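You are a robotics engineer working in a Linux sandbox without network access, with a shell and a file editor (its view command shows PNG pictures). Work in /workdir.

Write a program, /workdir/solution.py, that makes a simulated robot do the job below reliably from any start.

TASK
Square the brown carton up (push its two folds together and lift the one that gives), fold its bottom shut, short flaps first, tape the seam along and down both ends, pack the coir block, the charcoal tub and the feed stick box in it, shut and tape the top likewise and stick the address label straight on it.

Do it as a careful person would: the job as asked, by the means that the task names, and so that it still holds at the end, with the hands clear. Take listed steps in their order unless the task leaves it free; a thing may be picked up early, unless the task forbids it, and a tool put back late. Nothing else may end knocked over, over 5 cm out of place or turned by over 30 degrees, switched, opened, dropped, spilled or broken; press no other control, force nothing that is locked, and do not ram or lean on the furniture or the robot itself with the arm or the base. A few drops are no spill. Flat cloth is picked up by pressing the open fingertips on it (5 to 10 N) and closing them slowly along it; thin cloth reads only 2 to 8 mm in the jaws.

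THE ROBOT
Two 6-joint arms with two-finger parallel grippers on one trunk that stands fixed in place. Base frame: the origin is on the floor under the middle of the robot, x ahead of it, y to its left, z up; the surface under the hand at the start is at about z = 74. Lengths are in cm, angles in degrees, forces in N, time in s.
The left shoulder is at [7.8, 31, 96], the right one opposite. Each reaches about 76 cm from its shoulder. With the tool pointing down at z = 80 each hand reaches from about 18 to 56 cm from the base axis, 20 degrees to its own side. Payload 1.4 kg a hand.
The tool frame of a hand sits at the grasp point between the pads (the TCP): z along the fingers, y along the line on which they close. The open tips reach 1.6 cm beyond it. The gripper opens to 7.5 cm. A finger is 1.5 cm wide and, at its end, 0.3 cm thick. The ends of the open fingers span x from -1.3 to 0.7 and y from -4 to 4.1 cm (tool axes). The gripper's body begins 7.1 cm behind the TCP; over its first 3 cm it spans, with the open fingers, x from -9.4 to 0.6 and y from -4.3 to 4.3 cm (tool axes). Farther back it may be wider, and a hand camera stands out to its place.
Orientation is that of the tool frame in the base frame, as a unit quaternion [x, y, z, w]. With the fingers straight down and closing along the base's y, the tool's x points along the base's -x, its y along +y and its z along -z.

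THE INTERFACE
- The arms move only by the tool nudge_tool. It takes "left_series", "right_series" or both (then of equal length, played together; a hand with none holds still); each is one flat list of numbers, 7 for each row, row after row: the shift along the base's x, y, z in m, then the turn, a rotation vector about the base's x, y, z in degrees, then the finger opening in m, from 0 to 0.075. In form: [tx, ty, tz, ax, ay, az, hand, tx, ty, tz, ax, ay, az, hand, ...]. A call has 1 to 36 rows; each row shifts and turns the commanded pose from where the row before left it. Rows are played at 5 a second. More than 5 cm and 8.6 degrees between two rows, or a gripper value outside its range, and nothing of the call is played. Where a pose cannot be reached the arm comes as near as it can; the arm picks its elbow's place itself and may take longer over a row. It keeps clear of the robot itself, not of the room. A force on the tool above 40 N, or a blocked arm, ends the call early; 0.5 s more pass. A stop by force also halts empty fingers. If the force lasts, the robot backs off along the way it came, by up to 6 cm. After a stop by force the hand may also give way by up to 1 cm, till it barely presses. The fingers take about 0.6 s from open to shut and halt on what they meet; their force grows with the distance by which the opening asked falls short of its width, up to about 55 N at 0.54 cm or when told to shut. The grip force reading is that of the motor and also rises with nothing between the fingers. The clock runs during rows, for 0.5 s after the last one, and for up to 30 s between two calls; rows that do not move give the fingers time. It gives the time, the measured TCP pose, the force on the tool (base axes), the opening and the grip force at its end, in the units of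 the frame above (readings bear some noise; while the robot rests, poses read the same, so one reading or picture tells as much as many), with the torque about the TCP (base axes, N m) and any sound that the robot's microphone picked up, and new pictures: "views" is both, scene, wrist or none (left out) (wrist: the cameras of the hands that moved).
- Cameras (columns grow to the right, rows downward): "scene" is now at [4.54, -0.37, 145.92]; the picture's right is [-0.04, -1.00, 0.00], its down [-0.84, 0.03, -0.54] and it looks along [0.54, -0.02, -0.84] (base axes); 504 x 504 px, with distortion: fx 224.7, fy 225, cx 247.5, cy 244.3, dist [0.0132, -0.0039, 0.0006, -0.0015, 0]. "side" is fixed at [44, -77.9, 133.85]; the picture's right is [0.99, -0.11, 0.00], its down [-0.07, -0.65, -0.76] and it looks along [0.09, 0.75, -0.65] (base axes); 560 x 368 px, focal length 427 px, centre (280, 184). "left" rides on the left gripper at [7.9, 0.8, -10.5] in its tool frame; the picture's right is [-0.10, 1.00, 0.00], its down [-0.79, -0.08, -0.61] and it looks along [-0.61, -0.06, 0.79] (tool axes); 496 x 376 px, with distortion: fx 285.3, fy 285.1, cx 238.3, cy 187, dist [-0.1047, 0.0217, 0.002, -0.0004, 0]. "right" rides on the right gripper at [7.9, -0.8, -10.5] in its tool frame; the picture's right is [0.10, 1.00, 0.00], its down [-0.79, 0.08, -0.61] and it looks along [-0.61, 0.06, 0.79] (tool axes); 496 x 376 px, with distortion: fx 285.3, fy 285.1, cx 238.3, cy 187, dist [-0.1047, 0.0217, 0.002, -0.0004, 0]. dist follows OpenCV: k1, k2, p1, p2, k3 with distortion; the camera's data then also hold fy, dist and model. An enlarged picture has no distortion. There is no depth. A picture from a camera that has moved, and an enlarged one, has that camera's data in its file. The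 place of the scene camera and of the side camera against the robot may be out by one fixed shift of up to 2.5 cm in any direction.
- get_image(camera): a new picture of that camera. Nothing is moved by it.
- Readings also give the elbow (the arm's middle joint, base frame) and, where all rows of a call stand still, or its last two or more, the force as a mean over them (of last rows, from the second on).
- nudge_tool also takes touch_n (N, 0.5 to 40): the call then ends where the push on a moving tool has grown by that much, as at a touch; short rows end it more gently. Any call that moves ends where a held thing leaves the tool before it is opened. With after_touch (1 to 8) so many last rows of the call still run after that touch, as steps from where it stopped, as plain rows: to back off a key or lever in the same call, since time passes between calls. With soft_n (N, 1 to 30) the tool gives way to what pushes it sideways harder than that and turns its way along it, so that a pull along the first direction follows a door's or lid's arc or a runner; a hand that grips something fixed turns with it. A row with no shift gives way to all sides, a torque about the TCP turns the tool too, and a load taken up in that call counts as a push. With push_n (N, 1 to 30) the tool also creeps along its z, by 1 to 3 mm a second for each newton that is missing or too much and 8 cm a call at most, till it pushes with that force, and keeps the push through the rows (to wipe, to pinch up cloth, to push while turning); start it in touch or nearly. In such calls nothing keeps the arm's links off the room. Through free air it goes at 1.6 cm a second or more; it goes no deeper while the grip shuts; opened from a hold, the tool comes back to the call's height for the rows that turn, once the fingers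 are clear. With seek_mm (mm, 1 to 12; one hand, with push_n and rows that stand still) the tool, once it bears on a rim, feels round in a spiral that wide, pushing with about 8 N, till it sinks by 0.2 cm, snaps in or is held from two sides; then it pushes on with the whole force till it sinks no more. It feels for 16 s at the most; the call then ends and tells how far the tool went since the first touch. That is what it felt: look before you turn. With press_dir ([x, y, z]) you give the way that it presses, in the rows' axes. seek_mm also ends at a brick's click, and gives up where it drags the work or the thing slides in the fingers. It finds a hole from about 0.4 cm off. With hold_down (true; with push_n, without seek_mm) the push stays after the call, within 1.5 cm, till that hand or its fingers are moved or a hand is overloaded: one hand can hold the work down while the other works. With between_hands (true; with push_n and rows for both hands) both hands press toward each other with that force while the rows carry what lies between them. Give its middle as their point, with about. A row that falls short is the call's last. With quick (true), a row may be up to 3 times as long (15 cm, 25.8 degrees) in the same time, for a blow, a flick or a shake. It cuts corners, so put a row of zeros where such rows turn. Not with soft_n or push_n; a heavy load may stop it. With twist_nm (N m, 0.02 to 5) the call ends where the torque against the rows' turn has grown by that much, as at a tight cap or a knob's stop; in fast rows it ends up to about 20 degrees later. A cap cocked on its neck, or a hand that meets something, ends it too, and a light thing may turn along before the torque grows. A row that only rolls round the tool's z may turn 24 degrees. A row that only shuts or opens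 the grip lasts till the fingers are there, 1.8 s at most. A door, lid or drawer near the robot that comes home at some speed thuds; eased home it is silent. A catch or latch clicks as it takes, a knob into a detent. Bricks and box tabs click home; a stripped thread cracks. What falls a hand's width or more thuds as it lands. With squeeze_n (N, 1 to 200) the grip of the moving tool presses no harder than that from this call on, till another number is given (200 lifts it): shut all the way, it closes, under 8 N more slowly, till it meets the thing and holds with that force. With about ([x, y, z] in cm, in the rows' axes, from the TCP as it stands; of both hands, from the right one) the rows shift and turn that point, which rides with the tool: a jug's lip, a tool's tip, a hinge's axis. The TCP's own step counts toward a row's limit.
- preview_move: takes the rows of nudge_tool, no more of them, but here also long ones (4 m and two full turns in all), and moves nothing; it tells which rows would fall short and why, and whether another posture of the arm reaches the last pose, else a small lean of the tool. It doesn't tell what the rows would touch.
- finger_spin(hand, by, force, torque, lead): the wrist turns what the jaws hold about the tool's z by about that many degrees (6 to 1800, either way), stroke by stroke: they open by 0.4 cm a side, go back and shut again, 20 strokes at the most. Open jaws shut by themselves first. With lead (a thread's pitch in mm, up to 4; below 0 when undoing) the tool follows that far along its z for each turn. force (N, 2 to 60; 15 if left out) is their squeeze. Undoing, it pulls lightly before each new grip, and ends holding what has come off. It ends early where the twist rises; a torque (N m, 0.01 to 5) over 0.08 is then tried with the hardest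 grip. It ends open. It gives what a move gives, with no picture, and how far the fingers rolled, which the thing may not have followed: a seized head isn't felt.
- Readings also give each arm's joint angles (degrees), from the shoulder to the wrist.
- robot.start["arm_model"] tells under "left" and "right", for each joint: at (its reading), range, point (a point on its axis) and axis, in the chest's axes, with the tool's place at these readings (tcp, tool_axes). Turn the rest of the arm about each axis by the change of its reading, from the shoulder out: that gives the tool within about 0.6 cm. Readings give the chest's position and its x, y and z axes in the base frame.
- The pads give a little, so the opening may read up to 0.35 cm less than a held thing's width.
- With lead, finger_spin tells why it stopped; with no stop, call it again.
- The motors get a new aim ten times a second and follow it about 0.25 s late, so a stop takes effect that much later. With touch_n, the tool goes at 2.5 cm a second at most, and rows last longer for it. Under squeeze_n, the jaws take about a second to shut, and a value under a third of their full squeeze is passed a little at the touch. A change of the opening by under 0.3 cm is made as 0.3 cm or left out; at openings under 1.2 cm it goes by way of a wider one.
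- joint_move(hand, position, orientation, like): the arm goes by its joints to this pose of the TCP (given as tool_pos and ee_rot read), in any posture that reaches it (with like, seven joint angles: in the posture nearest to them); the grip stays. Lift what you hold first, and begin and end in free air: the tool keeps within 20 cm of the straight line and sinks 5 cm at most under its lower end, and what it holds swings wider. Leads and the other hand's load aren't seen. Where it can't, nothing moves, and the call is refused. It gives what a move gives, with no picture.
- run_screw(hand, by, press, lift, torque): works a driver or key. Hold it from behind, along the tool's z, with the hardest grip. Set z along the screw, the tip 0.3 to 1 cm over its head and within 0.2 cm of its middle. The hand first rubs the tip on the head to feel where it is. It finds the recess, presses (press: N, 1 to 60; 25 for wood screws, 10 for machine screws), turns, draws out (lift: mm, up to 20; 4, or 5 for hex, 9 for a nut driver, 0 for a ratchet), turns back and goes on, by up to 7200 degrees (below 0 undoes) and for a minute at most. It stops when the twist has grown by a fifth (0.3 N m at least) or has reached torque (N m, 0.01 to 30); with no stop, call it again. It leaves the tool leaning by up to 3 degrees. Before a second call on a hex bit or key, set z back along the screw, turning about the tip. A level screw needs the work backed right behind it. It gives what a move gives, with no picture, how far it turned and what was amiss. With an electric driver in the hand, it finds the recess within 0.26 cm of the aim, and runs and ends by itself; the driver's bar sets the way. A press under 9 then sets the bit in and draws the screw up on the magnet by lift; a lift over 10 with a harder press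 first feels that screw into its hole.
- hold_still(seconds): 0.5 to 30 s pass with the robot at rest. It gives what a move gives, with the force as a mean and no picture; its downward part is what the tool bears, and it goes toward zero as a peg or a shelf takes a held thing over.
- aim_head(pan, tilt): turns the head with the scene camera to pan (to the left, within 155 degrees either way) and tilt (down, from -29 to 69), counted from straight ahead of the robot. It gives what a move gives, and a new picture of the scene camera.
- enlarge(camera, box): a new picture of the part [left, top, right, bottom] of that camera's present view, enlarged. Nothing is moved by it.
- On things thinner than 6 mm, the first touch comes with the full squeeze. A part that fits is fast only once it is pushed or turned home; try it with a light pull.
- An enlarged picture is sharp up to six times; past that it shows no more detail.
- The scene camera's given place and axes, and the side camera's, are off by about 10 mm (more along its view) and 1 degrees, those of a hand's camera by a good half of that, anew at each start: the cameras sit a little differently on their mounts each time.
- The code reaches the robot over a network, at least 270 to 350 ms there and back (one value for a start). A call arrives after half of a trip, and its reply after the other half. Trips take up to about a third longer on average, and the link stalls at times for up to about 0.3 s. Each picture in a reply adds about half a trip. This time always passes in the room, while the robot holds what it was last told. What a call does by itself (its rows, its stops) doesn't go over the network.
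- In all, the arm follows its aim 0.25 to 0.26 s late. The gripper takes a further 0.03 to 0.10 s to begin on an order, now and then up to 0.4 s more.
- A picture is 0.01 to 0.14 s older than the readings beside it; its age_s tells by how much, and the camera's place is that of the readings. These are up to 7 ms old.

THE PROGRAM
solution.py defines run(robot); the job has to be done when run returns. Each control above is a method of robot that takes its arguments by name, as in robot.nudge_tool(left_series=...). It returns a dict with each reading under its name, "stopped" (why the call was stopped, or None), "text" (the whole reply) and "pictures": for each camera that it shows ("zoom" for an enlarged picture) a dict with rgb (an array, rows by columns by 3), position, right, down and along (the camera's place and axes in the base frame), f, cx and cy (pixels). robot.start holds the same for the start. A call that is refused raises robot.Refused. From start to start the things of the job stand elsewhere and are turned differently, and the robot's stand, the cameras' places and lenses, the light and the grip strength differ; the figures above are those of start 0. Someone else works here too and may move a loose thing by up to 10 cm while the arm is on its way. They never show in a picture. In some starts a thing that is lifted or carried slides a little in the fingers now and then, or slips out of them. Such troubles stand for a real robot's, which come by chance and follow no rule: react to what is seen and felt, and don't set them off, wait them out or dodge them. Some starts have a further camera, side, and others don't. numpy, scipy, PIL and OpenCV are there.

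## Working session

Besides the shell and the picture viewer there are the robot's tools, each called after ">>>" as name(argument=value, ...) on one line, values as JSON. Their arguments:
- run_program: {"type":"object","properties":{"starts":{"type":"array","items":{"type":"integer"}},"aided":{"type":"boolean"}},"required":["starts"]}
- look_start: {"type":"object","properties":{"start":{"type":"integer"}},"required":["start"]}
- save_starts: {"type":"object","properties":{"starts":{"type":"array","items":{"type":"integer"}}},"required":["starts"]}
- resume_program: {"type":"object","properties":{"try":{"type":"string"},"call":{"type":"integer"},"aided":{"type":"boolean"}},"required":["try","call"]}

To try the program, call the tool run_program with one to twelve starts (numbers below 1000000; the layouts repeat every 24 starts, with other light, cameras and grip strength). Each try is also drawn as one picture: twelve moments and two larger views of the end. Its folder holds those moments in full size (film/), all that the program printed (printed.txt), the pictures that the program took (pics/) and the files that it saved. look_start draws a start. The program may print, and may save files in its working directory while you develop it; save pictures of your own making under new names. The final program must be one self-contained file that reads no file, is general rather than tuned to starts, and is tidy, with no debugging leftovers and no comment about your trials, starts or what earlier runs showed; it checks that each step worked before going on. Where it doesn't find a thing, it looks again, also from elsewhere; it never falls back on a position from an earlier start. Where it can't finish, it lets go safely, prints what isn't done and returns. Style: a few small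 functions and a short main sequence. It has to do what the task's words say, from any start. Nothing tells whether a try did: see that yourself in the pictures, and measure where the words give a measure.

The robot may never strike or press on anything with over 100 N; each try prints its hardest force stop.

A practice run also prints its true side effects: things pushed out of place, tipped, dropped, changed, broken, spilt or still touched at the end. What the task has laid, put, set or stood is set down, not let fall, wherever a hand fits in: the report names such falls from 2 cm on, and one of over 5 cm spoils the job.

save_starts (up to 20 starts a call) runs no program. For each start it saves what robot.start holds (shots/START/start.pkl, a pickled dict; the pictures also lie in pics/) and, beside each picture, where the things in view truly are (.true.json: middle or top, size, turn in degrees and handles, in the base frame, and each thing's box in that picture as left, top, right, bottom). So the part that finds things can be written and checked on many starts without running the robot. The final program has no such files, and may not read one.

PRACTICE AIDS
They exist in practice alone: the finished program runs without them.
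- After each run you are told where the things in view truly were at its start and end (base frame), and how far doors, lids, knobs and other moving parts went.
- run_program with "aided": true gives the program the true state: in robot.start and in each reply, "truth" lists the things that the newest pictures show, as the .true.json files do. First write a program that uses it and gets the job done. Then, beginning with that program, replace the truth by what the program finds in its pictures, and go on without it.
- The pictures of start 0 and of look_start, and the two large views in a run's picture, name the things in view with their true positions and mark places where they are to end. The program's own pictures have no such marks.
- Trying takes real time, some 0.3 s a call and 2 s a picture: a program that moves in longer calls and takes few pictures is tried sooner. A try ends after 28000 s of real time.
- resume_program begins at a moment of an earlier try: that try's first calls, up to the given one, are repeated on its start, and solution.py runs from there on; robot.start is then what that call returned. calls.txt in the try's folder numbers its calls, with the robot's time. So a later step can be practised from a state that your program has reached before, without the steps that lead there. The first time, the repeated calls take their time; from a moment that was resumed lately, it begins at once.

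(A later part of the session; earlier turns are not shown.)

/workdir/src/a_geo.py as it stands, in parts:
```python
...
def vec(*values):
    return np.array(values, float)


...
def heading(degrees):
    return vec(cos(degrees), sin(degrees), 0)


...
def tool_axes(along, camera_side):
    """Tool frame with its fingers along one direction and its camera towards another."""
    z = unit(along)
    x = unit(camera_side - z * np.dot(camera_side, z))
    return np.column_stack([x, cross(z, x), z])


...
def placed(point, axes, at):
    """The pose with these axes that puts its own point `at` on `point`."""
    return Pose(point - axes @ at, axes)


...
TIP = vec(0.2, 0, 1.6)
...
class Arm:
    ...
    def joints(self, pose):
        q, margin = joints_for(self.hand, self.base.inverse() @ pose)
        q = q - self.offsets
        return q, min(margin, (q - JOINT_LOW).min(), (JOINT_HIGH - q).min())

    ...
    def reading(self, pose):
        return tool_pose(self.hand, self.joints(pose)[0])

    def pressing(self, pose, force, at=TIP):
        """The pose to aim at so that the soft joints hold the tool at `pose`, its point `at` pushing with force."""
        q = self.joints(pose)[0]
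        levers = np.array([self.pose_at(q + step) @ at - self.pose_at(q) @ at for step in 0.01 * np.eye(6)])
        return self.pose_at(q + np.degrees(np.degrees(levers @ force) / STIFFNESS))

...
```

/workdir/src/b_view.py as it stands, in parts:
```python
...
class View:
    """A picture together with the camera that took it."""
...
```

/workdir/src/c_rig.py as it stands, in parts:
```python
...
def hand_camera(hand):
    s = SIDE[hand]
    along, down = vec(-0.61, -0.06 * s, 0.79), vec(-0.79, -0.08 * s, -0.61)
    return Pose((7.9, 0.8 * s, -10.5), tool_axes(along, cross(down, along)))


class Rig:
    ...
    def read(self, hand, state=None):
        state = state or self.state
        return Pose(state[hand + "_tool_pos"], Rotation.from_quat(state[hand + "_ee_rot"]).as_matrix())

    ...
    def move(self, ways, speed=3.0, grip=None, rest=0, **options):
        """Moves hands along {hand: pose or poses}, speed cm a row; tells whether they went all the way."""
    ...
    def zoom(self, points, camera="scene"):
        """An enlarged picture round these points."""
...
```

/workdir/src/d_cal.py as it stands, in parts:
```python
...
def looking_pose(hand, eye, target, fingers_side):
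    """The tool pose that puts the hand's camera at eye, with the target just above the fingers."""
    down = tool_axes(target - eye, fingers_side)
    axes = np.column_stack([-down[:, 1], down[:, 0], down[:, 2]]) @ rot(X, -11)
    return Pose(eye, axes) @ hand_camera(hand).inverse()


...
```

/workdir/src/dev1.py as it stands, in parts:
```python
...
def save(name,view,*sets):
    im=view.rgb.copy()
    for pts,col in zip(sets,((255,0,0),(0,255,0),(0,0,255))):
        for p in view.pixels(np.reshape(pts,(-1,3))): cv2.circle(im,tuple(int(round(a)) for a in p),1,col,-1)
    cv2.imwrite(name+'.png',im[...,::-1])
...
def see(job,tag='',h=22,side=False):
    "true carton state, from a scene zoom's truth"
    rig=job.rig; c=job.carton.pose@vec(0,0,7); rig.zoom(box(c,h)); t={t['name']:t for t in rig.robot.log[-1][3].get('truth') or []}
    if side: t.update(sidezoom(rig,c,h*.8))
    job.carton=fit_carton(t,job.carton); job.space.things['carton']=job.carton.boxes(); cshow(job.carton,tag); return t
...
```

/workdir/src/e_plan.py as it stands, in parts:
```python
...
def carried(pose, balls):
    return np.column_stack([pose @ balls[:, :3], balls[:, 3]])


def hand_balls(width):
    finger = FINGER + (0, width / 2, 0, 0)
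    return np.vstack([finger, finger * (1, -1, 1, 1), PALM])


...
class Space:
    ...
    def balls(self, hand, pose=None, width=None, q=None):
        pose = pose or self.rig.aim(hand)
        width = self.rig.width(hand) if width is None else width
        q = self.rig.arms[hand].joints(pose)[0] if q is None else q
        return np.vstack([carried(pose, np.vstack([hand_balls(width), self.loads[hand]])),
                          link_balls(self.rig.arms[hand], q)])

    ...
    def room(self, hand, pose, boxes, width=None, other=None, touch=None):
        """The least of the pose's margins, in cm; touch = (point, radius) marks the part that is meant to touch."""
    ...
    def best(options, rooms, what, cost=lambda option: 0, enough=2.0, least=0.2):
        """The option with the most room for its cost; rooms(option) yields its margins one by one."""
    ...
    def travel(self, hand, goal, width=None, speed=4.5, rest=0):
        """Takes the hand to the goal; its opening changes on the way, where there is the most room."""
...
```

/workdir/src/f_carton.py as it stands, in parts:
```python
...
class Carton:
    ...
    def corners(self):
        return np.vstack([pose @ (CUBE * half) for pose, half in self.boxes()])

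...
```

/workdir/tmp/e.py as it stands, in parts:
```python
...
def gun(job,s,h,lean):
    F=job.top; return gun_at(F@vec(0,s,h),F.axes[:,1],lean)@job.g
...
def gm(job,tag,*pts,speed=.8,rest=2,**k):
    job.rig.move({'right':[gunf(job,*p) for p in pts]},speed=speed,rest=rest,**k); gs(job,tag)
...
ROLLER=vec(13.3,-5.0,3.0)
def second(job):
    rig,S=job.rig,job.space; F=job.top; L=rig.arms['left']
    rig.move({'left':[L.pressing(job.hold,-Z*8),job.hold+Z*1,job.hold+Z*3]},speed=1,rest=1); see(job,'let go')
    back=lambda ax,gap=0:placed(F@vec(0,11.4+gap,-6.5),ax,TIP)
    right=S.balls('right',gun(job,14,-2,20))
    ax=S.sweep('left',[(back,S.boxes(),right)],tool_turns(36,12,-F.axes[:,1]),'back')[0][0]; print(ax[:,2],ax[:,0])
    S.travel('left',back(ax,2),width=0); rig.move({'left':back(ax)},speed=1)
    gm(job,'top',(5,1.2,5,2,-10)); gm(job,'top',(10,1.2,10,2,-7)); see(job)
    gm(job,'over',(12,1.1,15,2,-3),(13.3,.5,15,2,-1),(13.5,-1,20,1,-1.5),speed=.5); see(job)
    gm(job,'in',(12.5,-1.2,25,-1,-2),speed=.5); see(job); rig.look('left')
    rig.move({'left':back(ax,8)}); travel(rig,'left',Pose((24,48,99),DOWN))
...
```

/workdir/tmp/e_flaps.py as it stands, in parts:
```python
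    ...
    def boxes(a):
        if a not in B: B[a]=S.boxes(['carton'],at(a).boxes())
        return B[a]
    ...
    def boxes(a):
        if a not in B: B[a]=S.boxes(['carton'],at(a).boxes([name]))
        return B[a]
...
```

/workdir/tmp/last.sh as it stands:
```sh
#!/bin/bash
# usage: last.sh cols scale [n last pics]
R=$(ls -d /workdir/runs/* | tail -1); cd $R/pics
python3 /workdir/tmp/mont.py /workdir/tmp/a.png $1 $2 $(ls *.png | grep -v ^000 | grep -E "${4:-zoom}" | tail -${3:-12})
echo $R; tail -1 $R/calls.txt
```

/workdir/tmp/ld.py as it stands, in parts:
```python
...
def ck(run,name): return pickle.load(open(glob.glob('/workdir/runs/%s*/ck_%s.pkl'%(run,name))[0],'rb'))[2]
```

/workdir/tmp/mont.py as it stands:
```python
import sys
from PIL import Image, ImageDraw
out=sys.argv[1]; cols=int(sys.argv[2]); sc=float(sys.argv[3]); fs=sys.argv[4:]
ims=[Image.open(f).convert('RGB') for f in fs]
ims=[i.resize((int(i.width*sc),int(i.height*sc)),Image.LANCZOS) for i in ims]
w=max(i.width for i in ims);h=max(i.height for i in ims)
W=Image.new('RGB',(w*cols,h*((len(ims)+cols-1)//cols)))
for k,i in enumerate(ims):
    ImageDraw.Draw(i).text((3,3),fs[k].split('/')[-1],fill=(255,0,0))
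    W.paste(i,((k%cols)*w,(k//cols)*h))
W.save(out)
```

View /workdir/tmp/a.png

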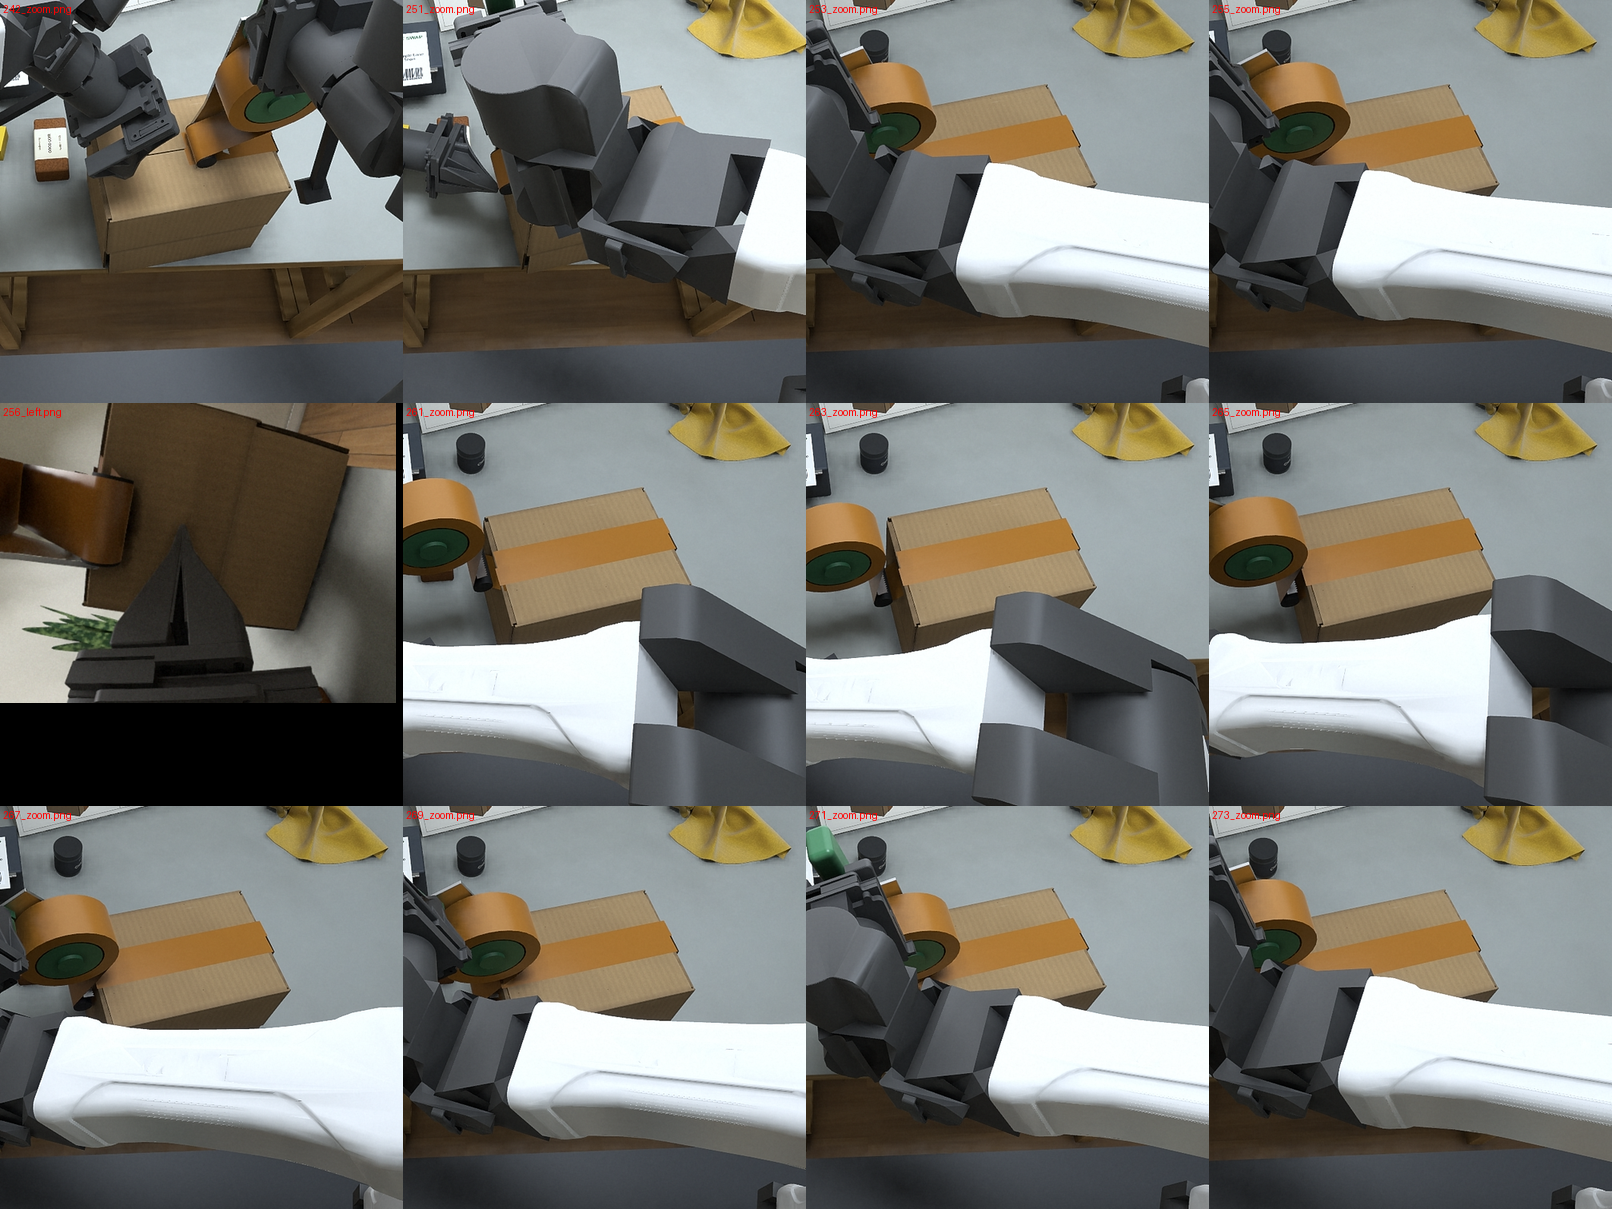

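```bash
cd /workdir && cat tmp/ld.py; cat runs/051_start0/pics/251_zoom.json | head -c 700; echo; sed -n 188,210p runs/051_start0/calls.txt | cut -c1-150; head -c 600 runs/051_start0/printed.txt
```

```text
import glob,sys,types,pickle
__name__='sol'
exec(''.join(open(f).read() for f in sorted(glob.glob('/workdir/src/[a-y]_*.py'))+['/workdir/src/dev1.py']))
m=types.ModuleType('sol'); m.__dict__.update(globals()); sys.modules['sol']=m
def ck(run,name): return pickle.load(open(glob.glob('/workdir/runs/%s*/ck_%s.pkl'%(run,name))[0],'rb'))[2]
{"position": [4.55, -0.37, 145.92], "right": [-0.0399, -0.9992, 0.0], "down": [-0.84, 0.0336, -0.5415], "along": [0.5411, -0.0216, -0.8407], "f": 623.3, "cx": 125.4, "cy": 174.0, "age_s": 0.017}
188 446.1 s nudge_tool
189 446.4 s enlarge
190 446.9 s enlarge
191 450.0 s nudge_tool
192 450.3 s enlarge
193 452.0 s nudge_tool
194 460.1 s nudge_tool
195 468.1 s nudge_tool
196 470.4 s nudge_tool
197 471.6 s nudge_tool
198 474.9 s nudge_tool
199 477.9 s nudge_tool
200 478.2 s enlarge
201 483.1 s nudge_tool
202 483.4 s enlarge
203 485.8 s nudge_tool
204 486.2 s enlarge
205 486.7 s get_image
206 488.1 s nudge_tool
207 494.6 s nudge_tool
208 498.6 s nudge_tool
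209 498.9 s enlarge
210 502.0 s nudge_tool
   let go carton [ 30.65 -14.73  86.58] u [-0. -0. -1.] v [-0.16  0.99 -0.  ] ang 88.8 bb=90 fb=90 lb=90 rb=90 bt=5 ft=-2 err 0.22
[-0.26 -0.97  0.  ] [-0.92  0.24  0.31]
top roller [0.14 6.1  1.15] lean 3 axis [-1.   -0.01 -0.01] F [-0.  0.  8.] w 2.18 
     heard: rip, rip
top roller [-1.06 10.9  -0.23] lean 9 axis [-1.   -0.03  0.04] F [ 0.  0. -3.] w 2.18 
     heard: rip
    carton [ 30.51 -16.89  86.59] u [-0. -0. -1.] v [-0.2   0.98  0.  ] ang 88.7 bb=90 fb=90 lb=90 rb=90 bt=5 err 0.15
over roller [-0.11 14.48 -1.16] lean 18 axis [-1.   -0.02  0.01] F [-1. -3. -5.] w 2.18 
    carton [ 
```

```bash
cd /workdir && cat > tmp/t.py <<'E'
exec(open('/workdir/tmp/ld.py').read())
import json
from PIL import Image
job=ck('051','second'); rig=job.rig; F=job.top
def load(f,head=True):
    d=json.load(open(f+'.json')); d['rgb']=np.array(Image.open(f+'.png').convert('RGB')); v=View(d); v.nominal=v.camera
    if head: v.camera=rig.head@v.nominal
    return v
v=load('runs/051_start0/pics/251_zoom')
ax=tool_axes(vec(-.26,-.97,0),vec(-.92,.24,.31)); p=placed(F@vec(0,11.4,-6.5),ax,TIP)
print(rig.arms['left'].joints(p), rig.arms['left'].errors, rig.arms['left'].reading(p)@TIP-p@TIP)
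save('tmp/b',v,carried(p,hand_balls(0))[:,:3],job.carton.corners())
im=cv2.imread('tmp/b.png')[120:380,0:260]; cv2.imwrite('tmp/b.png',cv2.resize(im,None,fx=3,fy=3,interpolation=cv2.INTER_CUBIC))
E
python3 tmp/t.py
```

```text
(array([ -22.28,   65.6 ,  107.02,  -86.92,   82.86, -110.44]), np.float64(0.9092125644355065)) [-0.18 -0.19  0.12 -0.17 -0.51 -2.28 -0.14  0.22 -0.07  0.54 -0.32 -0.18 -0.15  0.02  0.05] [ 0.1  -0.05 -0.09]
```

View /workdir/tmp/b.png

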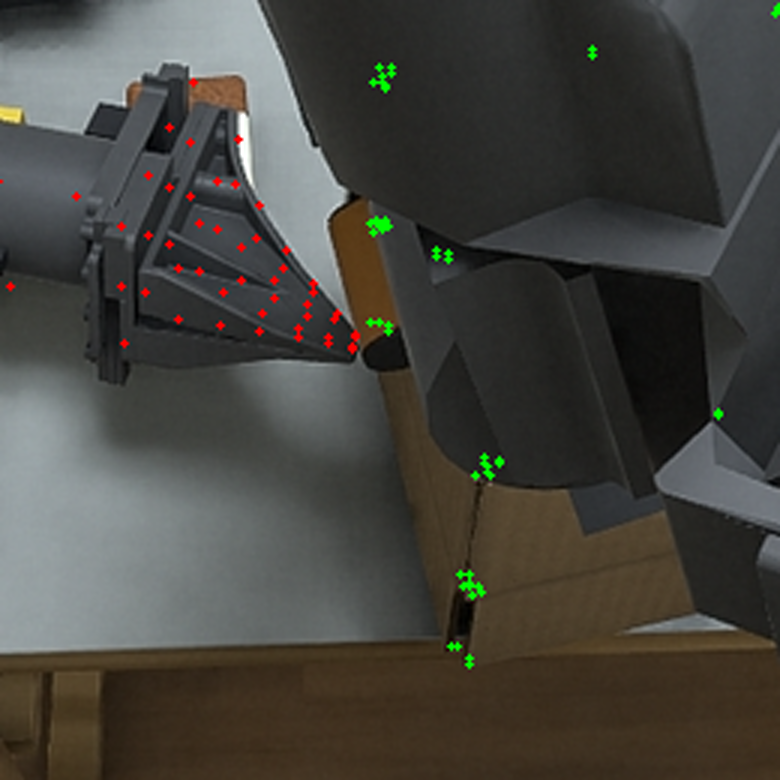

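```bash
cd /workdir
python3 - <<'E'
s=open('tmp/e.py').read()
s=s[:s.index("def second(job)")]
s+='''def watch(job,target,others):
    rig,S=job.rig,job.space; B=S.boxes()
    opts=[looking_pose('left',target+d*heading(b)+Z*z,target,heading(f)*.9+Z*fz) for d in(18,22,26) for b in range(40,130,15) for z in(0,4,8) for f in range(0,360,45) for fz in(-1,0,1)]
    p=S.best(opts,lambda p:(S.room('left',p,B,0,o) for o in others),'watch',enough=3); S.travel('left',p,width=0)
def peek(job): job.rig.zoom(job.top@np.array([(x,s,h) for x in(-6,6) for s in(8,16) for h in(-8,3)]),'left')
def second(job):
    rig,S=job.rig,job.space; F=job.top; L=rig.arms['left']
    rig.move({'left':[L.pressing(job.hold,-Z*8),job.hold+Z*1,job.hold+Z*3]},speed=1,rest=1); see(job,'let go')
    watch(job,F@vec(0,11.3,-2),[S.balls('right',gun(job,14,h,l)) for h,l in((2,30),(2,60),(-6,60),(-6,20))])
    gm(job,'top',(3,1.2,10,1,-10),(6,1.2,25,1,-6),(8,1.2,35,1,-3)); see(job); peek(job)
def over(job):
    gm(job,'over',(11,1.2,45,1,-2),speed=.5); see(job); peek(job)
    gm(job,'over',(12.8,.8,55,1,-1),speed=.5); see(job); peek(job)
    gm(job,'over',(12.8,-1,60,0,-1),speed=.5); see(job); peek(job)
def down(job):
    gm(job,'in',(12.5,-2,60,-1,-1),speed=.5); see(job); peek(job)
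    gm(job,'down',(12.5,-5,60,-1.5,-1),speed=.5); see(job); peek(job)
def cut(job):
    for lean in(45,35,25): gm(job,'cut',(12.5,-5,lean,-1.5,-1),speed=.5); see(job); peek(job)
    gm(job,'off',(16,-4,25,0,0),speed=.5); see(job); peek(job)
'''
open('tmp/e.py','w').write(s)
E
./m second,over,down,cut 049 first +v | cut -c1-250 | grep -v "carton \[\|     F\|^ *$\|roller"
```

```text
  no watch <sol.Pose object at 0x7f7eb73aee70> [-0.01 -0.01 -0.01 -0.01]
  no watch <sol.Pose object at 0x7f7eb736ac90> [-0.07 -0.07 -0.07 -0.07]
  no watch <sol.Pose object at 0x7f7eb73ae8d0> [-0.08 -0.08 -0.08 -0.08]
Traceback (most recent call last):
  File "solution.py", line 1012, in run
    step(job); job.rig.robot=None
    ~~~~^^^^^
  File "solution.py", line 973, in second
    watch(job,F@vec(0,11.3,-2),[S.balls('right',gun(job,14,h,l)) for h,l in((2,30),(2,60),(-6,60),(-6,20))])
    ~~~~~^^^^^^^^^^^^^^^^^^^^^^^^^^^^^^^^^^^^^^^^^^^^^^^^^^^^^^^^^^^^^^^^^^^^^^^^^^^^^^^^^^^^^^^^^^^^^^^^^^^
  File "solution.py", line 968, in watch
    p=S.best(opts,lambda p:(S.room('left',p,B,0,o) for o in others),'watch',enough=3); S.travel('left',p,width=0)
  File "solution.py", line 893, in _best2
    try: return _best(options,rooms,what,*a,**k)
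                ~~~~~^^^^^^^^^^^^^^^^^^^^^^^^^^^
  File "solution.py", line 652, in best
    raise Failed("found no way to " + what)
sol.Failed: found no way to watch
resume 049_start0 call 190
```

>>> resume_program(try="049_start0", call=190, aided=true)

```text
start 0: the program ran to its end; ended at 451 s after 2 calls; force stops 0; side effects: swap gun is still touched; picture: runs/052_start0/film.png
truly, at the start (base frame, cm): coir block middle [48.6, 3.6, 75.8], turned 7.0 degrees; brown carton inside top [40.8, -13.5, 81.8], turned -93.0 degrees; charcoal tub middle [68.4, -2.0, 76.8], turned -6.0 degrees; feed stick box middle [50.8, 15.9, 75.5], turned -97.0 degrees; address label middle [62.9, 12.0, 81.5], turned -83.0 degrees; brown carton back bottom flap middle [35.5, -28.2, 75.1], turned to 0.0 degrees (shut 90.0, open 0.0); brown carton front bottom flap middle [36.3, -13.2, 74.2], turned to 0.0 degrees (shut 90.0, open 0.0); brown carton right bottom flap middle [35.7, -31.7, 74.4], turned to -0.0 degrees (shut 90.0, open 0.0); brown carton left bottom flap middle [36.9, -9.7, 74.8], turned to 0.0 degrees (shut 90.0, open 0.0); brown carton back wall middle [44.4, -28.7, 75.1], turned to 178.0 degrees (shut 90.0, open 0.0); brown carton right wall middle [44.1, -32.2, 74.4], turned to 2.0 degrees (shut 90.0, open 0.0); brown carton left wall middle [45.4, -10.2, 74.8], turned to 2.0 degrees (shut 90.0, open 0.0); brown carton back top flap middle [53.2, -29.2, 75.1], turned to 0.0 degrees (shut 90.0, open 0.0); brown carton front top flap middle [54.1, -14.2, 74.2], turned to 0.0 degrees (shut 90.0, open 0.0); brown carton left top flap middle [53.9, -10.7, 74.8], turned to 0.0 degrees (shut 90.0, open 0.0); green tape gun middle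 [46.9, -49.0, 76.9], turned 5.0 degrees
truly, at the end (base frame, cm): brown carton middle [30.8, -14.7, 86.6], turned -81.0 degrees; coir block middle [48.8, 4.1, 75.8], turned 3.0 degrees; brown carton inside top [38.3, -13.5, 91.1], turned -81.0 degrees; charcoal tub middle [68.4, -2.0, 76.8], turned -6.0 degrees; feed stick box middle [50.8, 15.9, 75.5], turned -97.0 degrees; address label middle [62.9, 12.0, 81.5], turned -83.0 degrees; brown carton left bottom flap middle [37.2, -6.4, 91.3], turned to 90.3 degrees (shut 90.0, open 0.0); green tape gun middle [38.6, -19.9, 107.4], turned -48.0 degrees; brown carton left wall middle [36.6, -2.6, 86.6], turned to 88.8 degrees (shut 90.0, open 0.0); brown carton front bottom flap middle [34.5, -14.1, 91.7], turned to 90.3 degrees (shut 90.0, open 0.0); brown carton back bottom flap middle [42.2, -13.2, 91.7], turned to 90.3 degrees (shut 90.0, open 0.0); brown carton back wall middle [46.0, -12.6, 86.6], turned to 91.2 degrees (shut 90.0, open 0.0); brown carton right bottom flap middle [39.6, -20.9, 91.3], turned to 90.3 degrees (shut 90.0, open 0.0); brown carton left top flap middle [36.6, -2.6, 78.1], turned to 0.0 degrees (shut 90.0, open 0.0); brown carton front top flap middle [30.6, -14.8, 77.8], turned to -2.2 degrees (shut 90.0, open 0.0); brown carton right wall middle [40.1, -24.7, 86.6], turned to 88.8 degrees (shut 90.0, open 0.0)
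truly, parts that move: brown carton back bottom flap turns from 90 (shut) to 0 (open) degrees: 0 at the start, 0 to 90.3 on the way, 90.3 at the end; brown carton front bottom flap turns from 90 (shut) to 0 (open) degrees: 0 at the start, 0 to 90.3 on the way, 90.3 at the end; brown carton right bottom flap turns from 90 (shut) to 0 (open) degrees: -0 at the start, -0 to 90.3 on the way, 90.3 at the end; brown carton left bottom flap turns from 90 (shut) to 0 (open) degrees: 0 at the start, 0 to 90.3 on the way, 90.3 at the end; brown carton back wall turns from 90 (shut) to 0 (open) degrees: 178 at the start, 91.2 to 178 on the way, 91.2 at the end; brown carton right wall turns from 90 (shut) to 0 (open) degrees: 2 at the start, 2 to 88.8 on the way, 88.8 at the end; brown carton left wall turns from 90 (shut) to 0 (open) degrees: 2 at the start, 2 to 88.8 on the way, 88.8 at the end; brown carton back top flap turns from 90 (shut) to 0 (open) degrees: 0 at the start, 0 to 5.3 on the way, 3.6 at the end
   let go carton [ 30.64 -14.72  86.58] u [-0. -0. -1.] v [-0.16  0.99 -0.  ] ang 88.8 bb=90 fb=90 lb=90 rb=90 bt=5 ft=-2 err 0.21
  no watch <sol.Pose object at 0x7f7a3cf4deb0> [-0.01 -0.01 -0.01 -0.01]
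  no watch <sol.Pose object at 0x7f7a3cf09cd0> [-0.07 -0.07 -0.07 -0.07]
  no watch <sol.Pose object at 0x7f7a3cf4d910> [-0.08 -0.08 -0.08 -0.08]
Traceback (most recent call last):
  File "solution.py", line 1012, in run
    step(job); job.rig.robot=None
    ~~~~^^^^^
  File "solution.py", line 973, in second
    watch(job,F@vec(0,11.3,-2),[S.balls('right',gun(job,14,h,l)) for h,l in((2,30),(2,60),(-6,60),(-6,20))])
    ~~~~~^^^^^^^^^^^^^^^^^^^^^^^^^^^^^^^^^^^^^^^^^^^^^^^^^^^^^^^^^^^^^^^^^^^^^^^^^^^^^^^^^^^^^^^^^^^^^^^^^^^
  File "solution.py", line 968, in watch
    p=S.best(opts,lambda p:(S.room('left',p,B,0,o) for o in others),'watch',enough=3); S.travel('left',p,width=0)
  File "solution.py", line 893, in _best2
    try: return _best(options,rooms,what,*a,**k)
                ~~~~~^^^^^^^^^^^^^^^^^^^^^^^^^^^
  File "solution.py", line 652, in best
    raise Failed("found no way to " + what)
sol.Failed: found no way to watch
```

```bash
cd /workdir && python3 - <<'E'
s=open('tmp/e.py').read()
s=s.replace("for d in(18,22,26) for b in range(40,130,15) for z in(0,4,8) for f in range(0,360,45) for fz in(-1,0,1)]","for d in(22,28,34) for b in range(40,140,15) for z in(-4,2,8,14) for f in range(0,360,45) for fz in(-1,0,1)]")
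s=s.replace("'watch',enough=3);","'watch',lambda p:abs((p@hand_camera('left')).pos[2]-92)/10,enough=3); print((p@hand_camera('left')).pos);")
open('tmp/e.py','w').write(s)
E
./m second,over,down,cut 049 first +v | cut -c1-250 | grep -v "carton \[\|     F\|^ *$\|roller"
```

```text
[30.33 30.88 85.98]
-- second done, call 197, t 459
-- over done, call 206, t 466
-- down done, call 212, t 469
-- cut done, call 224, t 477
resume 049_start0 call 190
```

>>> resume_program(try="049_start0", call=190, aided=true)

```text
start 0: the program ran to its end; ended at 501 s after 34 calls; force stops 0; side effects: swap gun is still touched; picture: runs/053_start0/film.png
truly, at the start (base frame, cm): coir block middle [48.6, 3.6, 75.8], turned 7.0 degrees; brown carton inside top [40.8, -13.5, 81.8], turned -93.0 degrees; charcoal tub middle [68.4, -2.0, 76.8], turned -6.0 degrees; feed stick box middle [50.8, 15.9, 75.5], turned -97.0 degrees; address label middle [62.9, 12.0, 81.5], turned -83.0 degrees; brown carton back bottom flap middle [35.5, -28.2, 75.1], turned to 0.0 degrees (shut 90.0, open 0.0); brown carton front bottom flap middle [36.3, -13.2, 74.2], turned to 0.0 degrees (shut 90.0, open 0.0); brown carton right bottom flap middle [35.7, -31.7, 74.4], turned to -0.0 degrees (shut 90.0, open 0.0); brown carton left bottom flap middle [36.9, -9.7, 74.8], turned to 0.0 degrees (shut 90.0, open 0.0); brown carton back wall middle [44.4, -28.7, 75.1], turned to 178.0 degrees (shut 90.0, open 0.0); brown carton right wall middle [44.1, -32.2, 74.4], turned to 2.0 degrees (shut 90.0, open 0.0); brown carton left wall middle [45.4, -10.2, 74.8], turned to 2.0 degrees (shut 90.0, open 0.0); brown carton back top flap middle [53.2, -29.2, 75.1], turned to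 0.0 degrees (shut 90.0, open 0.0); brown carton front top flap middle [54.1, -14.2, 74.2], turned to 0.0 degrees (shut 90.0, open 0.0); brown carton left top flap middle [53.9, -10.7, 74.8], turned to 0.0 degrees (shut 90.0, open 0.0); green tape gun middle [46.9, -49.0, 76.9], turned 5.0 degrees
truly, at the end (base frame, cm): brown carton middle [30.9, -17.1, 86.6], turned -79.0 degrees; coir block middle [48.8, 4.1, 75.8], turned 3.0 degrees; brown carton inside top [38.4, -15.7, 91.1], turned -79.0 degrees; charcoal tub middle [68.4, -2.0, 76.8], turned -6.0 degrees; feed stick box middle [50.8, 15.9, 75.5], turned -97.0 degrees; address label middle [62.9, 12.0, 81.5], turned -83.0 degrees; green tape gun middle [35.1, 3.4, 102.8], turned -75.0 degrees; brown carton left bottom flap middle [37.0, -8.6, 91.3], turned to 90.0 degrees (shut 90.0, open 0.0); brown carton left wall middle [36.3, -4.8, 86.6], turned to 88.7 degrees (shut 90.0, open 0.0); brown carton left top flap middle [36.3, -4.8, 78.2], turned to 0.0 degrees (shut 90.0, open 0.0); brown carton front bottom flap middle [34.6, -16.4, 91.7], turned to 90.3 degrees (shut 90.0, open 0.0); brown carton back bottom flap middle [42.3, -15.2, 91.7], turned to 90.3 degrees (shut 90.0, open 0.0); brown carton back wall middle [46.0, -14.5, 86.6], turned to 91.3 degrees (shut 90.0, open 0.0); brown carton right bottom flap middle [39.9, -23.0, 91.3], turned to 90.0 degrees (shut 90.0, open 0.0); label feeder middle [65.5, 12.3, 77.7], turned -83.0 degrees; brown carton back top flap middle [45.9, -14.5, 77.8], turned to 1.3 degrees (shut 90.0, open 0.0)
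truly, parts that move: brown carton back bottom flap turns from 90 (shut) to 0 (open) degrees: 0 at the start, 0 to 90.3 on the way, 90.3 at the end; brown carton front bottom flap turns from 90 (shut) to 0 (open) degrees: 0 at the start, 0 to 90.3 on the way, 90.3 at the end; brown carton right bottom flap turns from 90 (shut) to 0 (open) degrees: -0 at the start, -0 to 90.3 on the way, 90 at the end; brown carton left bottom flap turns from 90 (shut) to 0 (open) degrees: 0 at the start, 0 to 90.3 on the way, 90 at the end; brown carton back wall turns from 90 (shut) to 0 (open) degrees: 178 at the start, 91.2 to 178 on the way, 91.3 at the end; brown carton right wall turns from 90 (shut) to 0 (open) degrees: 2 at the start, 2 to 88.8 on the way, 88.7 at the end; brown carton left wall turns from 90 (shut) to 0 (open) degrees: 2 at the start, 2 to 88.8 on the way, 88.7 at the end; brown carton back top flap turns from 90 (shut) to 0 (open) degrees: 0 at the start, 0 to 5.3 on the way, 1.3 at the end
   let go carton [ 30.65 -14.73  86.58] u [-0. -0. -1.] v [-0.16  0.99 -0.  ] ang 88.8 bb=90 fb=90 lb=90 rb=90 bt=5 ft=-2 err 0.22
[30.33 30.88 85.98]
top roller [0.1  8.29 1.3 ] lean 34 axis [-1.   -0.01 -0.  ] F [-1. -3. -1.] w 2.18 
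     heard: rip, rip, rip, rip
    carton [ 30.35 -14.8   86.57] u [-0.  0. -1.] v [-0.16  0.99  0.  ] ang 88.7 bb=90 fb=90 lb=90 rb=90 bt=5 err 0.21
-- second done, call 197, t 465
over roller [ 0.01 11.6   1.26] lean 44 axis [-1. -0. -0.] F [-1. -3. -2.] w 2.18 
    carton [ 30.35 -14.8   86.57] u [-0.  0. -1.] v [-0.16  0.99  0.  ] ang 88.7 bb=90 fb=90 lb=90 rb=90 bt=5 err 0.21
over roller [ 0.26 13.83  0.24] lean 52 axis [-1.   -0.01 -0.  ] F [-2. -3. -4.] w 2.18 
    carton [ 30.35 -14.8   86.57] u [-0.  0. -1.] v [-0.16  0.99  0.  ] ang 88.7 bb=90 fb=90 lb=90 rb=90 bt=5 err 0.21
over roller [ 0.13 13.19 -1.33] lean 59 axis [-1. -0. -0.] F [-1. -1. -4.] w 2.18 
    carton [ 30.35 -14.8   86.57] u [-0.  0. -1.] v [-0.16  0.99  0.  ] ang 88.7 bb=90 fb=90 lb=90 rb=90 bt=5 err 0.21
-- over done, call 206, t 478
in roller [-0.11 12.52 -2.05] lean 60 axis [-1.    0.01  0.  ] F [-1. -3. -4.] w 2.18 
    carton [ 30.4  -15.17  86.58] u [-0.01  0.   -1.  ] v [-0.16  0.99  0.  ] ang 88.7 bb=90 fb=90 lb=90 rb=90 bt=5 err 0.18
down roller [-0.25 12.09 -4.82] lean 61 axis [-1.    0.01  0.  ] F [-1.  1. -3.] w 2.18 
    carton [ 30.47 -15.68  86.57] u [-0.  0. -1.] v [-0.17  0.99  0.  ] ang 88.7 bb=90 fb=90 lb=90 rb=90 bt=5 err 0.22
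-- down done, call 212, t 484
cut roller [-0.23 11.74 -4.84] lean 47 axis [-1.    0.01  0.  ] F [-0. -1. -4.] w 2.18 
    carton [ 30.51 -15.92  86.58] u [-0.01  0.   -1.  ] v [-0.17  0.99  0.01] ang 88.7 bb=90 fb=90 lb=90 rb=90 bt=5 err 0.18
cut roller [-0.26 11.66 -4.84] lean 37 axis [-1.    0.01  0.01] F [ 1.  4. -4.] w 2.18 
    carton [ 30.56 -16.2   86.56] u [-0.  0. -1.] v [-0.18  0.98  0.  ] ang 88.7 bb=90 fb=90 lb=90 rb=90 bt=5 err 0.21
cut roller [-0.27 11.33 -4.95] lean 27 axis [-1.    0.01  0.01] F [ 1.  3. -6.] w 2.18 
    carton [ 30.76 -17.11  86.57] u [-0.  0. -1.] v [-0.19  0.98  0.  ] ang 88.7 bb=90 fb=90 lb=90 rb=90 bt=5 err 0.20
off roller [-0.1  16.18 -3.77] lean 25 axis [-1. -0.  0.] F [-1. -3. -4.] w 2.18 
     heard: snap
    carton [ 30.76 -17.11  86.57] u [-0.  0. -1.] v [-0.19  0.98  0.  ] ang 88.7 bb=90 fb=90 lb=90 rb=90 bt=5 err 0.20
-- cut done, call 224, t 500
```

```bash
cd /workdir && ls runs/053_start0/pics/*.png | tail -20 | awk 'NR%2==0' | xargs python3 tmp/mont.py tmp/a.png 4 0.8
```

```text
(no output)
```

View /workdir/tmp/a.png

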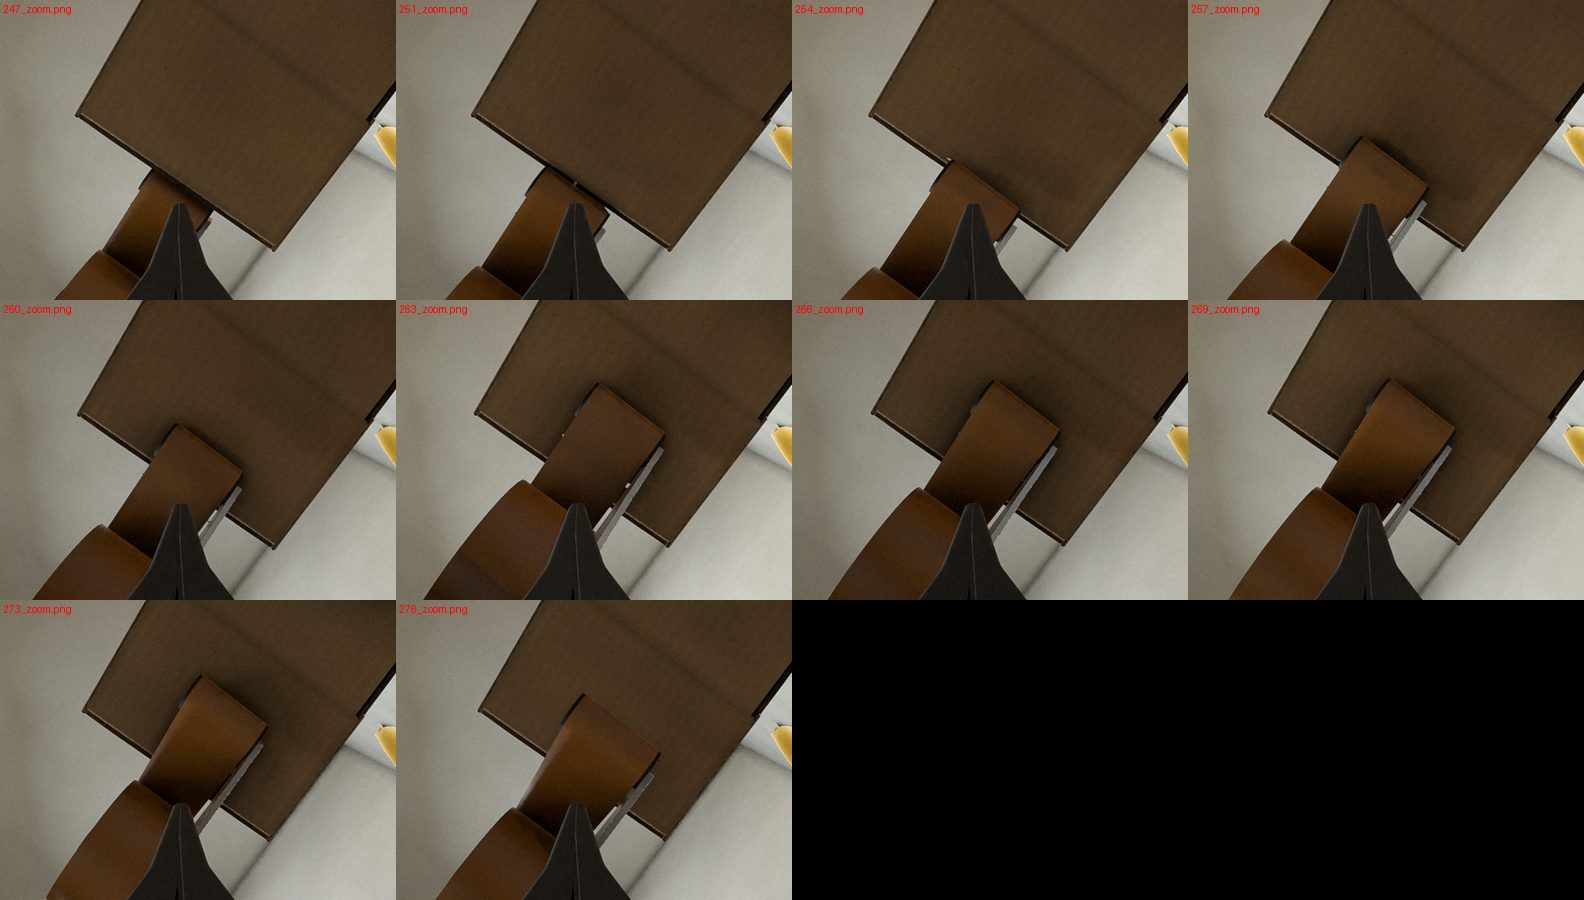

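```bash
cd /workdir && cat >> tmp/e.py <<'E'
def clear(job):
    gm(job,'away',(17,4,10),(12,8,0),(-15,8,-10),speed=2); see(job,side=True); peek(job)
E
./m clear 053 cut +v | cut -c1-250 | grep -v "carton \[\|     F\|^ *$\|roller"
```

```text
-- clear done, call 228, t 505
resume 053_start0 call 224
```

>>> resume_program(try="053_start0", call=224, aided=true)

```text
start 0: the program ran to its end; ended at 509 s after 4 calls; force stops 0; side effects: swap gun is still touched; picture: runs/054_start0/film.png
truly, at the start (base frame, cm): coir block middle [48.6, 3.6, 75.8], turned 7.0 degrees; brown carton inside top [40.8, -13.5, 81.8], turned -93.0 degrees; charcoal tub middle [68.4, -2.0, 76.8], turned -6.0 degrees; feed stick box middle [50.8, 15.9, 75.5], turned -97.0 degrees; address label middle [62.9, 12.0, 81.5], turned -83.0 degrees; brown carton back bottom flap middle [35.5, -28.2, 75.1], turned to 0.0 degrees (shut 90.0, open 0.0); brown carton front bottom flap middle [36.3, -13.2, 74.2], turned to 0.0 degrees (shut 90.0, open 0.0); brown carton right bottom flap middle [35.7, -31.7, 74.4], turned to -0.0 degrees (shut 90.0, open 0.0); brown carton left bottom flap middle [36.9, -9.7, 74.8], turned to 0.0 degrees (shut 90.0, open 0.0); brown carton back wall middle [44.4, -28.7, 75.1], turned to 178.0 degrees (shut 90.0, open 0.0); brown carton right wall middle [44.1, -32.2, 74.4], turned to 2.0 degrees (shut 90.0, open 0.0); brown carton left wall middle [45.4, -10.2, 74.8], turned to 2.0 degrees (shut 90.0, open 0.0); brown carton back top flap middle [53.2, -29.2, 75.1], turned to 0.0 degrees (shut 90.0, open 0.0); brown carton front top flap middle [54.1, -14.2, 74.2], turned to 0.0 degrees (shut 90.0, open 0.0); brown carton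 left top flap middle [53.9, -10.7, 74.8], turned to 0.0 degrees (shut 90.0, open 0.0); green tape gun middle [46.9, -49.0, 76.9], turned 5.0 degrees
truly, at the end (base frame, cm): brown carton middle [30.9, -17.1, 86.6], turned -79.0 degrees; coir block middle [48.8, 4.1, 75.8], turned 3.0 degrees; brown carton inside top [38.4, -15.7, 91.1], turned -79.0 degrees; charcoal tub middle [68.4, -2.0, 76.8], turned -6.0 degrees; feed stick box middle [50.8, 15.9, 75.5], turned -97.0 degrees; address label middle [62.9, 12.0, 81.5], turned -83.0 degrees; green tape gun middle [41.1, -36.2, 112.9], turned 91.0 degrees; brown carton left wall middle [36.3, -4.8, 86.6], turned to 88.7 degrees (shut 90.0, open 0.0); brown carton left top flap middle [36.3, -4.8, 78.2], turned to 0.0 degrees (shut 90.0, open 0.0); brown carton left bottom flap middle [37.0, -8.6, 91.3], turned to 90.0 degrees (shut 90.0, open 0.0); brown carton right bottom flap middle [39.9, -23.0, 91.3], turned to 90.0 degrees (shut 90.0, open 0.0); brown carton right wall middle [40.6, -26.8, 86.6], turned to 88.7 degrees (shut 90.0, open 0.0); brown carton front bottom flap middle [34.6, -16.4, 91.7], turned to 90.3 degrees (shut 90.0, open 0.0); brown carton back bottom flap middle [42.3, -15.2, 91.7], turned to 90.3 degrees (shut 90.0, open 0.0); label feeder middle [65.5, 12.3, 77.7], turned -83.0 degrees; brown carton back wall middle [46.0, -14.5, 86.6], turned to 91.3 degrees (shut 90.0, open 0.0)
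truly, parts that move: brown carton back bottom flap turns from 90 (shut) to 0 (open) degrees: 0 at the start, 0 to 90.3 on the way, 90.3 at the end; brown carton front bottom flap turns from 90 (shut) to 0 (open) degrees: 0 at the start, 0 to 90.3 on the way, 90.3 at the end; brown carton right bottom flap turns from 90 (shut) to 0 (open) degrees: -0 at the start, -0 to 90.3 on the way, 90 at the end; brown carton left bottom flap turns from 90 (shut) to 0 (open) degrees: 0 at the start, 0 to 90.3 on the way, 90 at the end; brown carton back wall turns from 90 (shut) to 0 (open) degrees: 178 at the start, 91.2 to 178 on the way, 91.3 at the end; brown carton right wall turns from 90 (shut) to 0 (open) degrees: 2 at the start, 2 to 88.8 on the way, 88.7 at the end; brown carton left wall turns from 90 (shut) to 0 (open) degrees: 2 at the start, 2 to 88.8 on the way, 88.7 at the end; brown carton back top flap turns from 90 (shut) to 0 (open) degrees: 0 at the start, 0 to 1.3 on the way, 1.3 at the end
away roller [ -0.3  -15.04   8.31] lean -10 axis [-1.  0.  0.] F [-2.  2. -8.] w 2.18 
    carton [ 30.76 -17.11  86.54] u [-0.  0. -1.] v [-0.19  0.98  0.  ] ang 88.7 bb=90 fb=90 lb=90 rb=90 bt=5 err 0.19
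-- clear done, call 228, t 507
```

```bash
cd /workdir && ./tmp/last.sh 3 1.1 3 'zoom'
```

```text
/workdir/runs/054_start0
228 508.6 s enlarge
```

View /workdir/tmp/a.png

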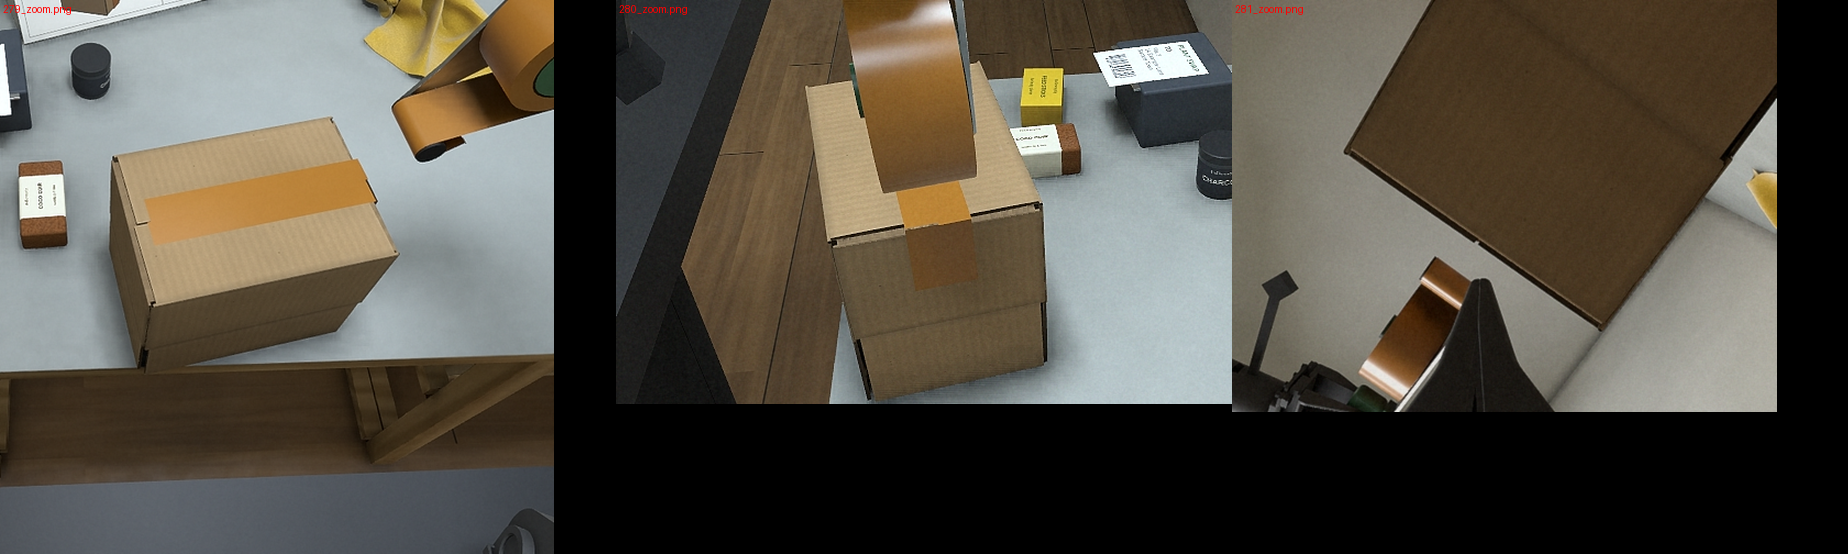

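```bash
cd /workdir
cat >> tmp/e.py <<'E'
def over(job):
    gm(job,'over',(8.3,1.2,40,1,-6),(10,1.2,45,1,-6),speed=.5); see(job); peek(job)
    gm(job,'over',(11.5,1.2,50,1,-5),speed=.4); see(job); peek(job)
    gm(job,'over',(12.3,.3,55,0,-3),speed=.4); see(job); peek(job)
    gm(job,'in',(12.3,-1.5,55,-1.2,-2),speed=.4); see(job); peek(job)
    gm(job,'down',(11.5,-5,55,-1.5,-2),speed=.4); see(job); peek(job)
def clear(job):
    gm(job,'away',(15,-4,50),(18,0,40),speed=1);gm(job,'away',(19,6,20),(12,8,0),(-15,8,-10),speed=2); see(job); peek(job)
E
./m over,clear 053 second +v | cut -c1-250 | grep -v "carton \[\|     F\|^ *$\|roller"
```

```text
-- over done, call 212, t 475
-- clear done, call 216, t 484
resume 053_start0 call 197
```

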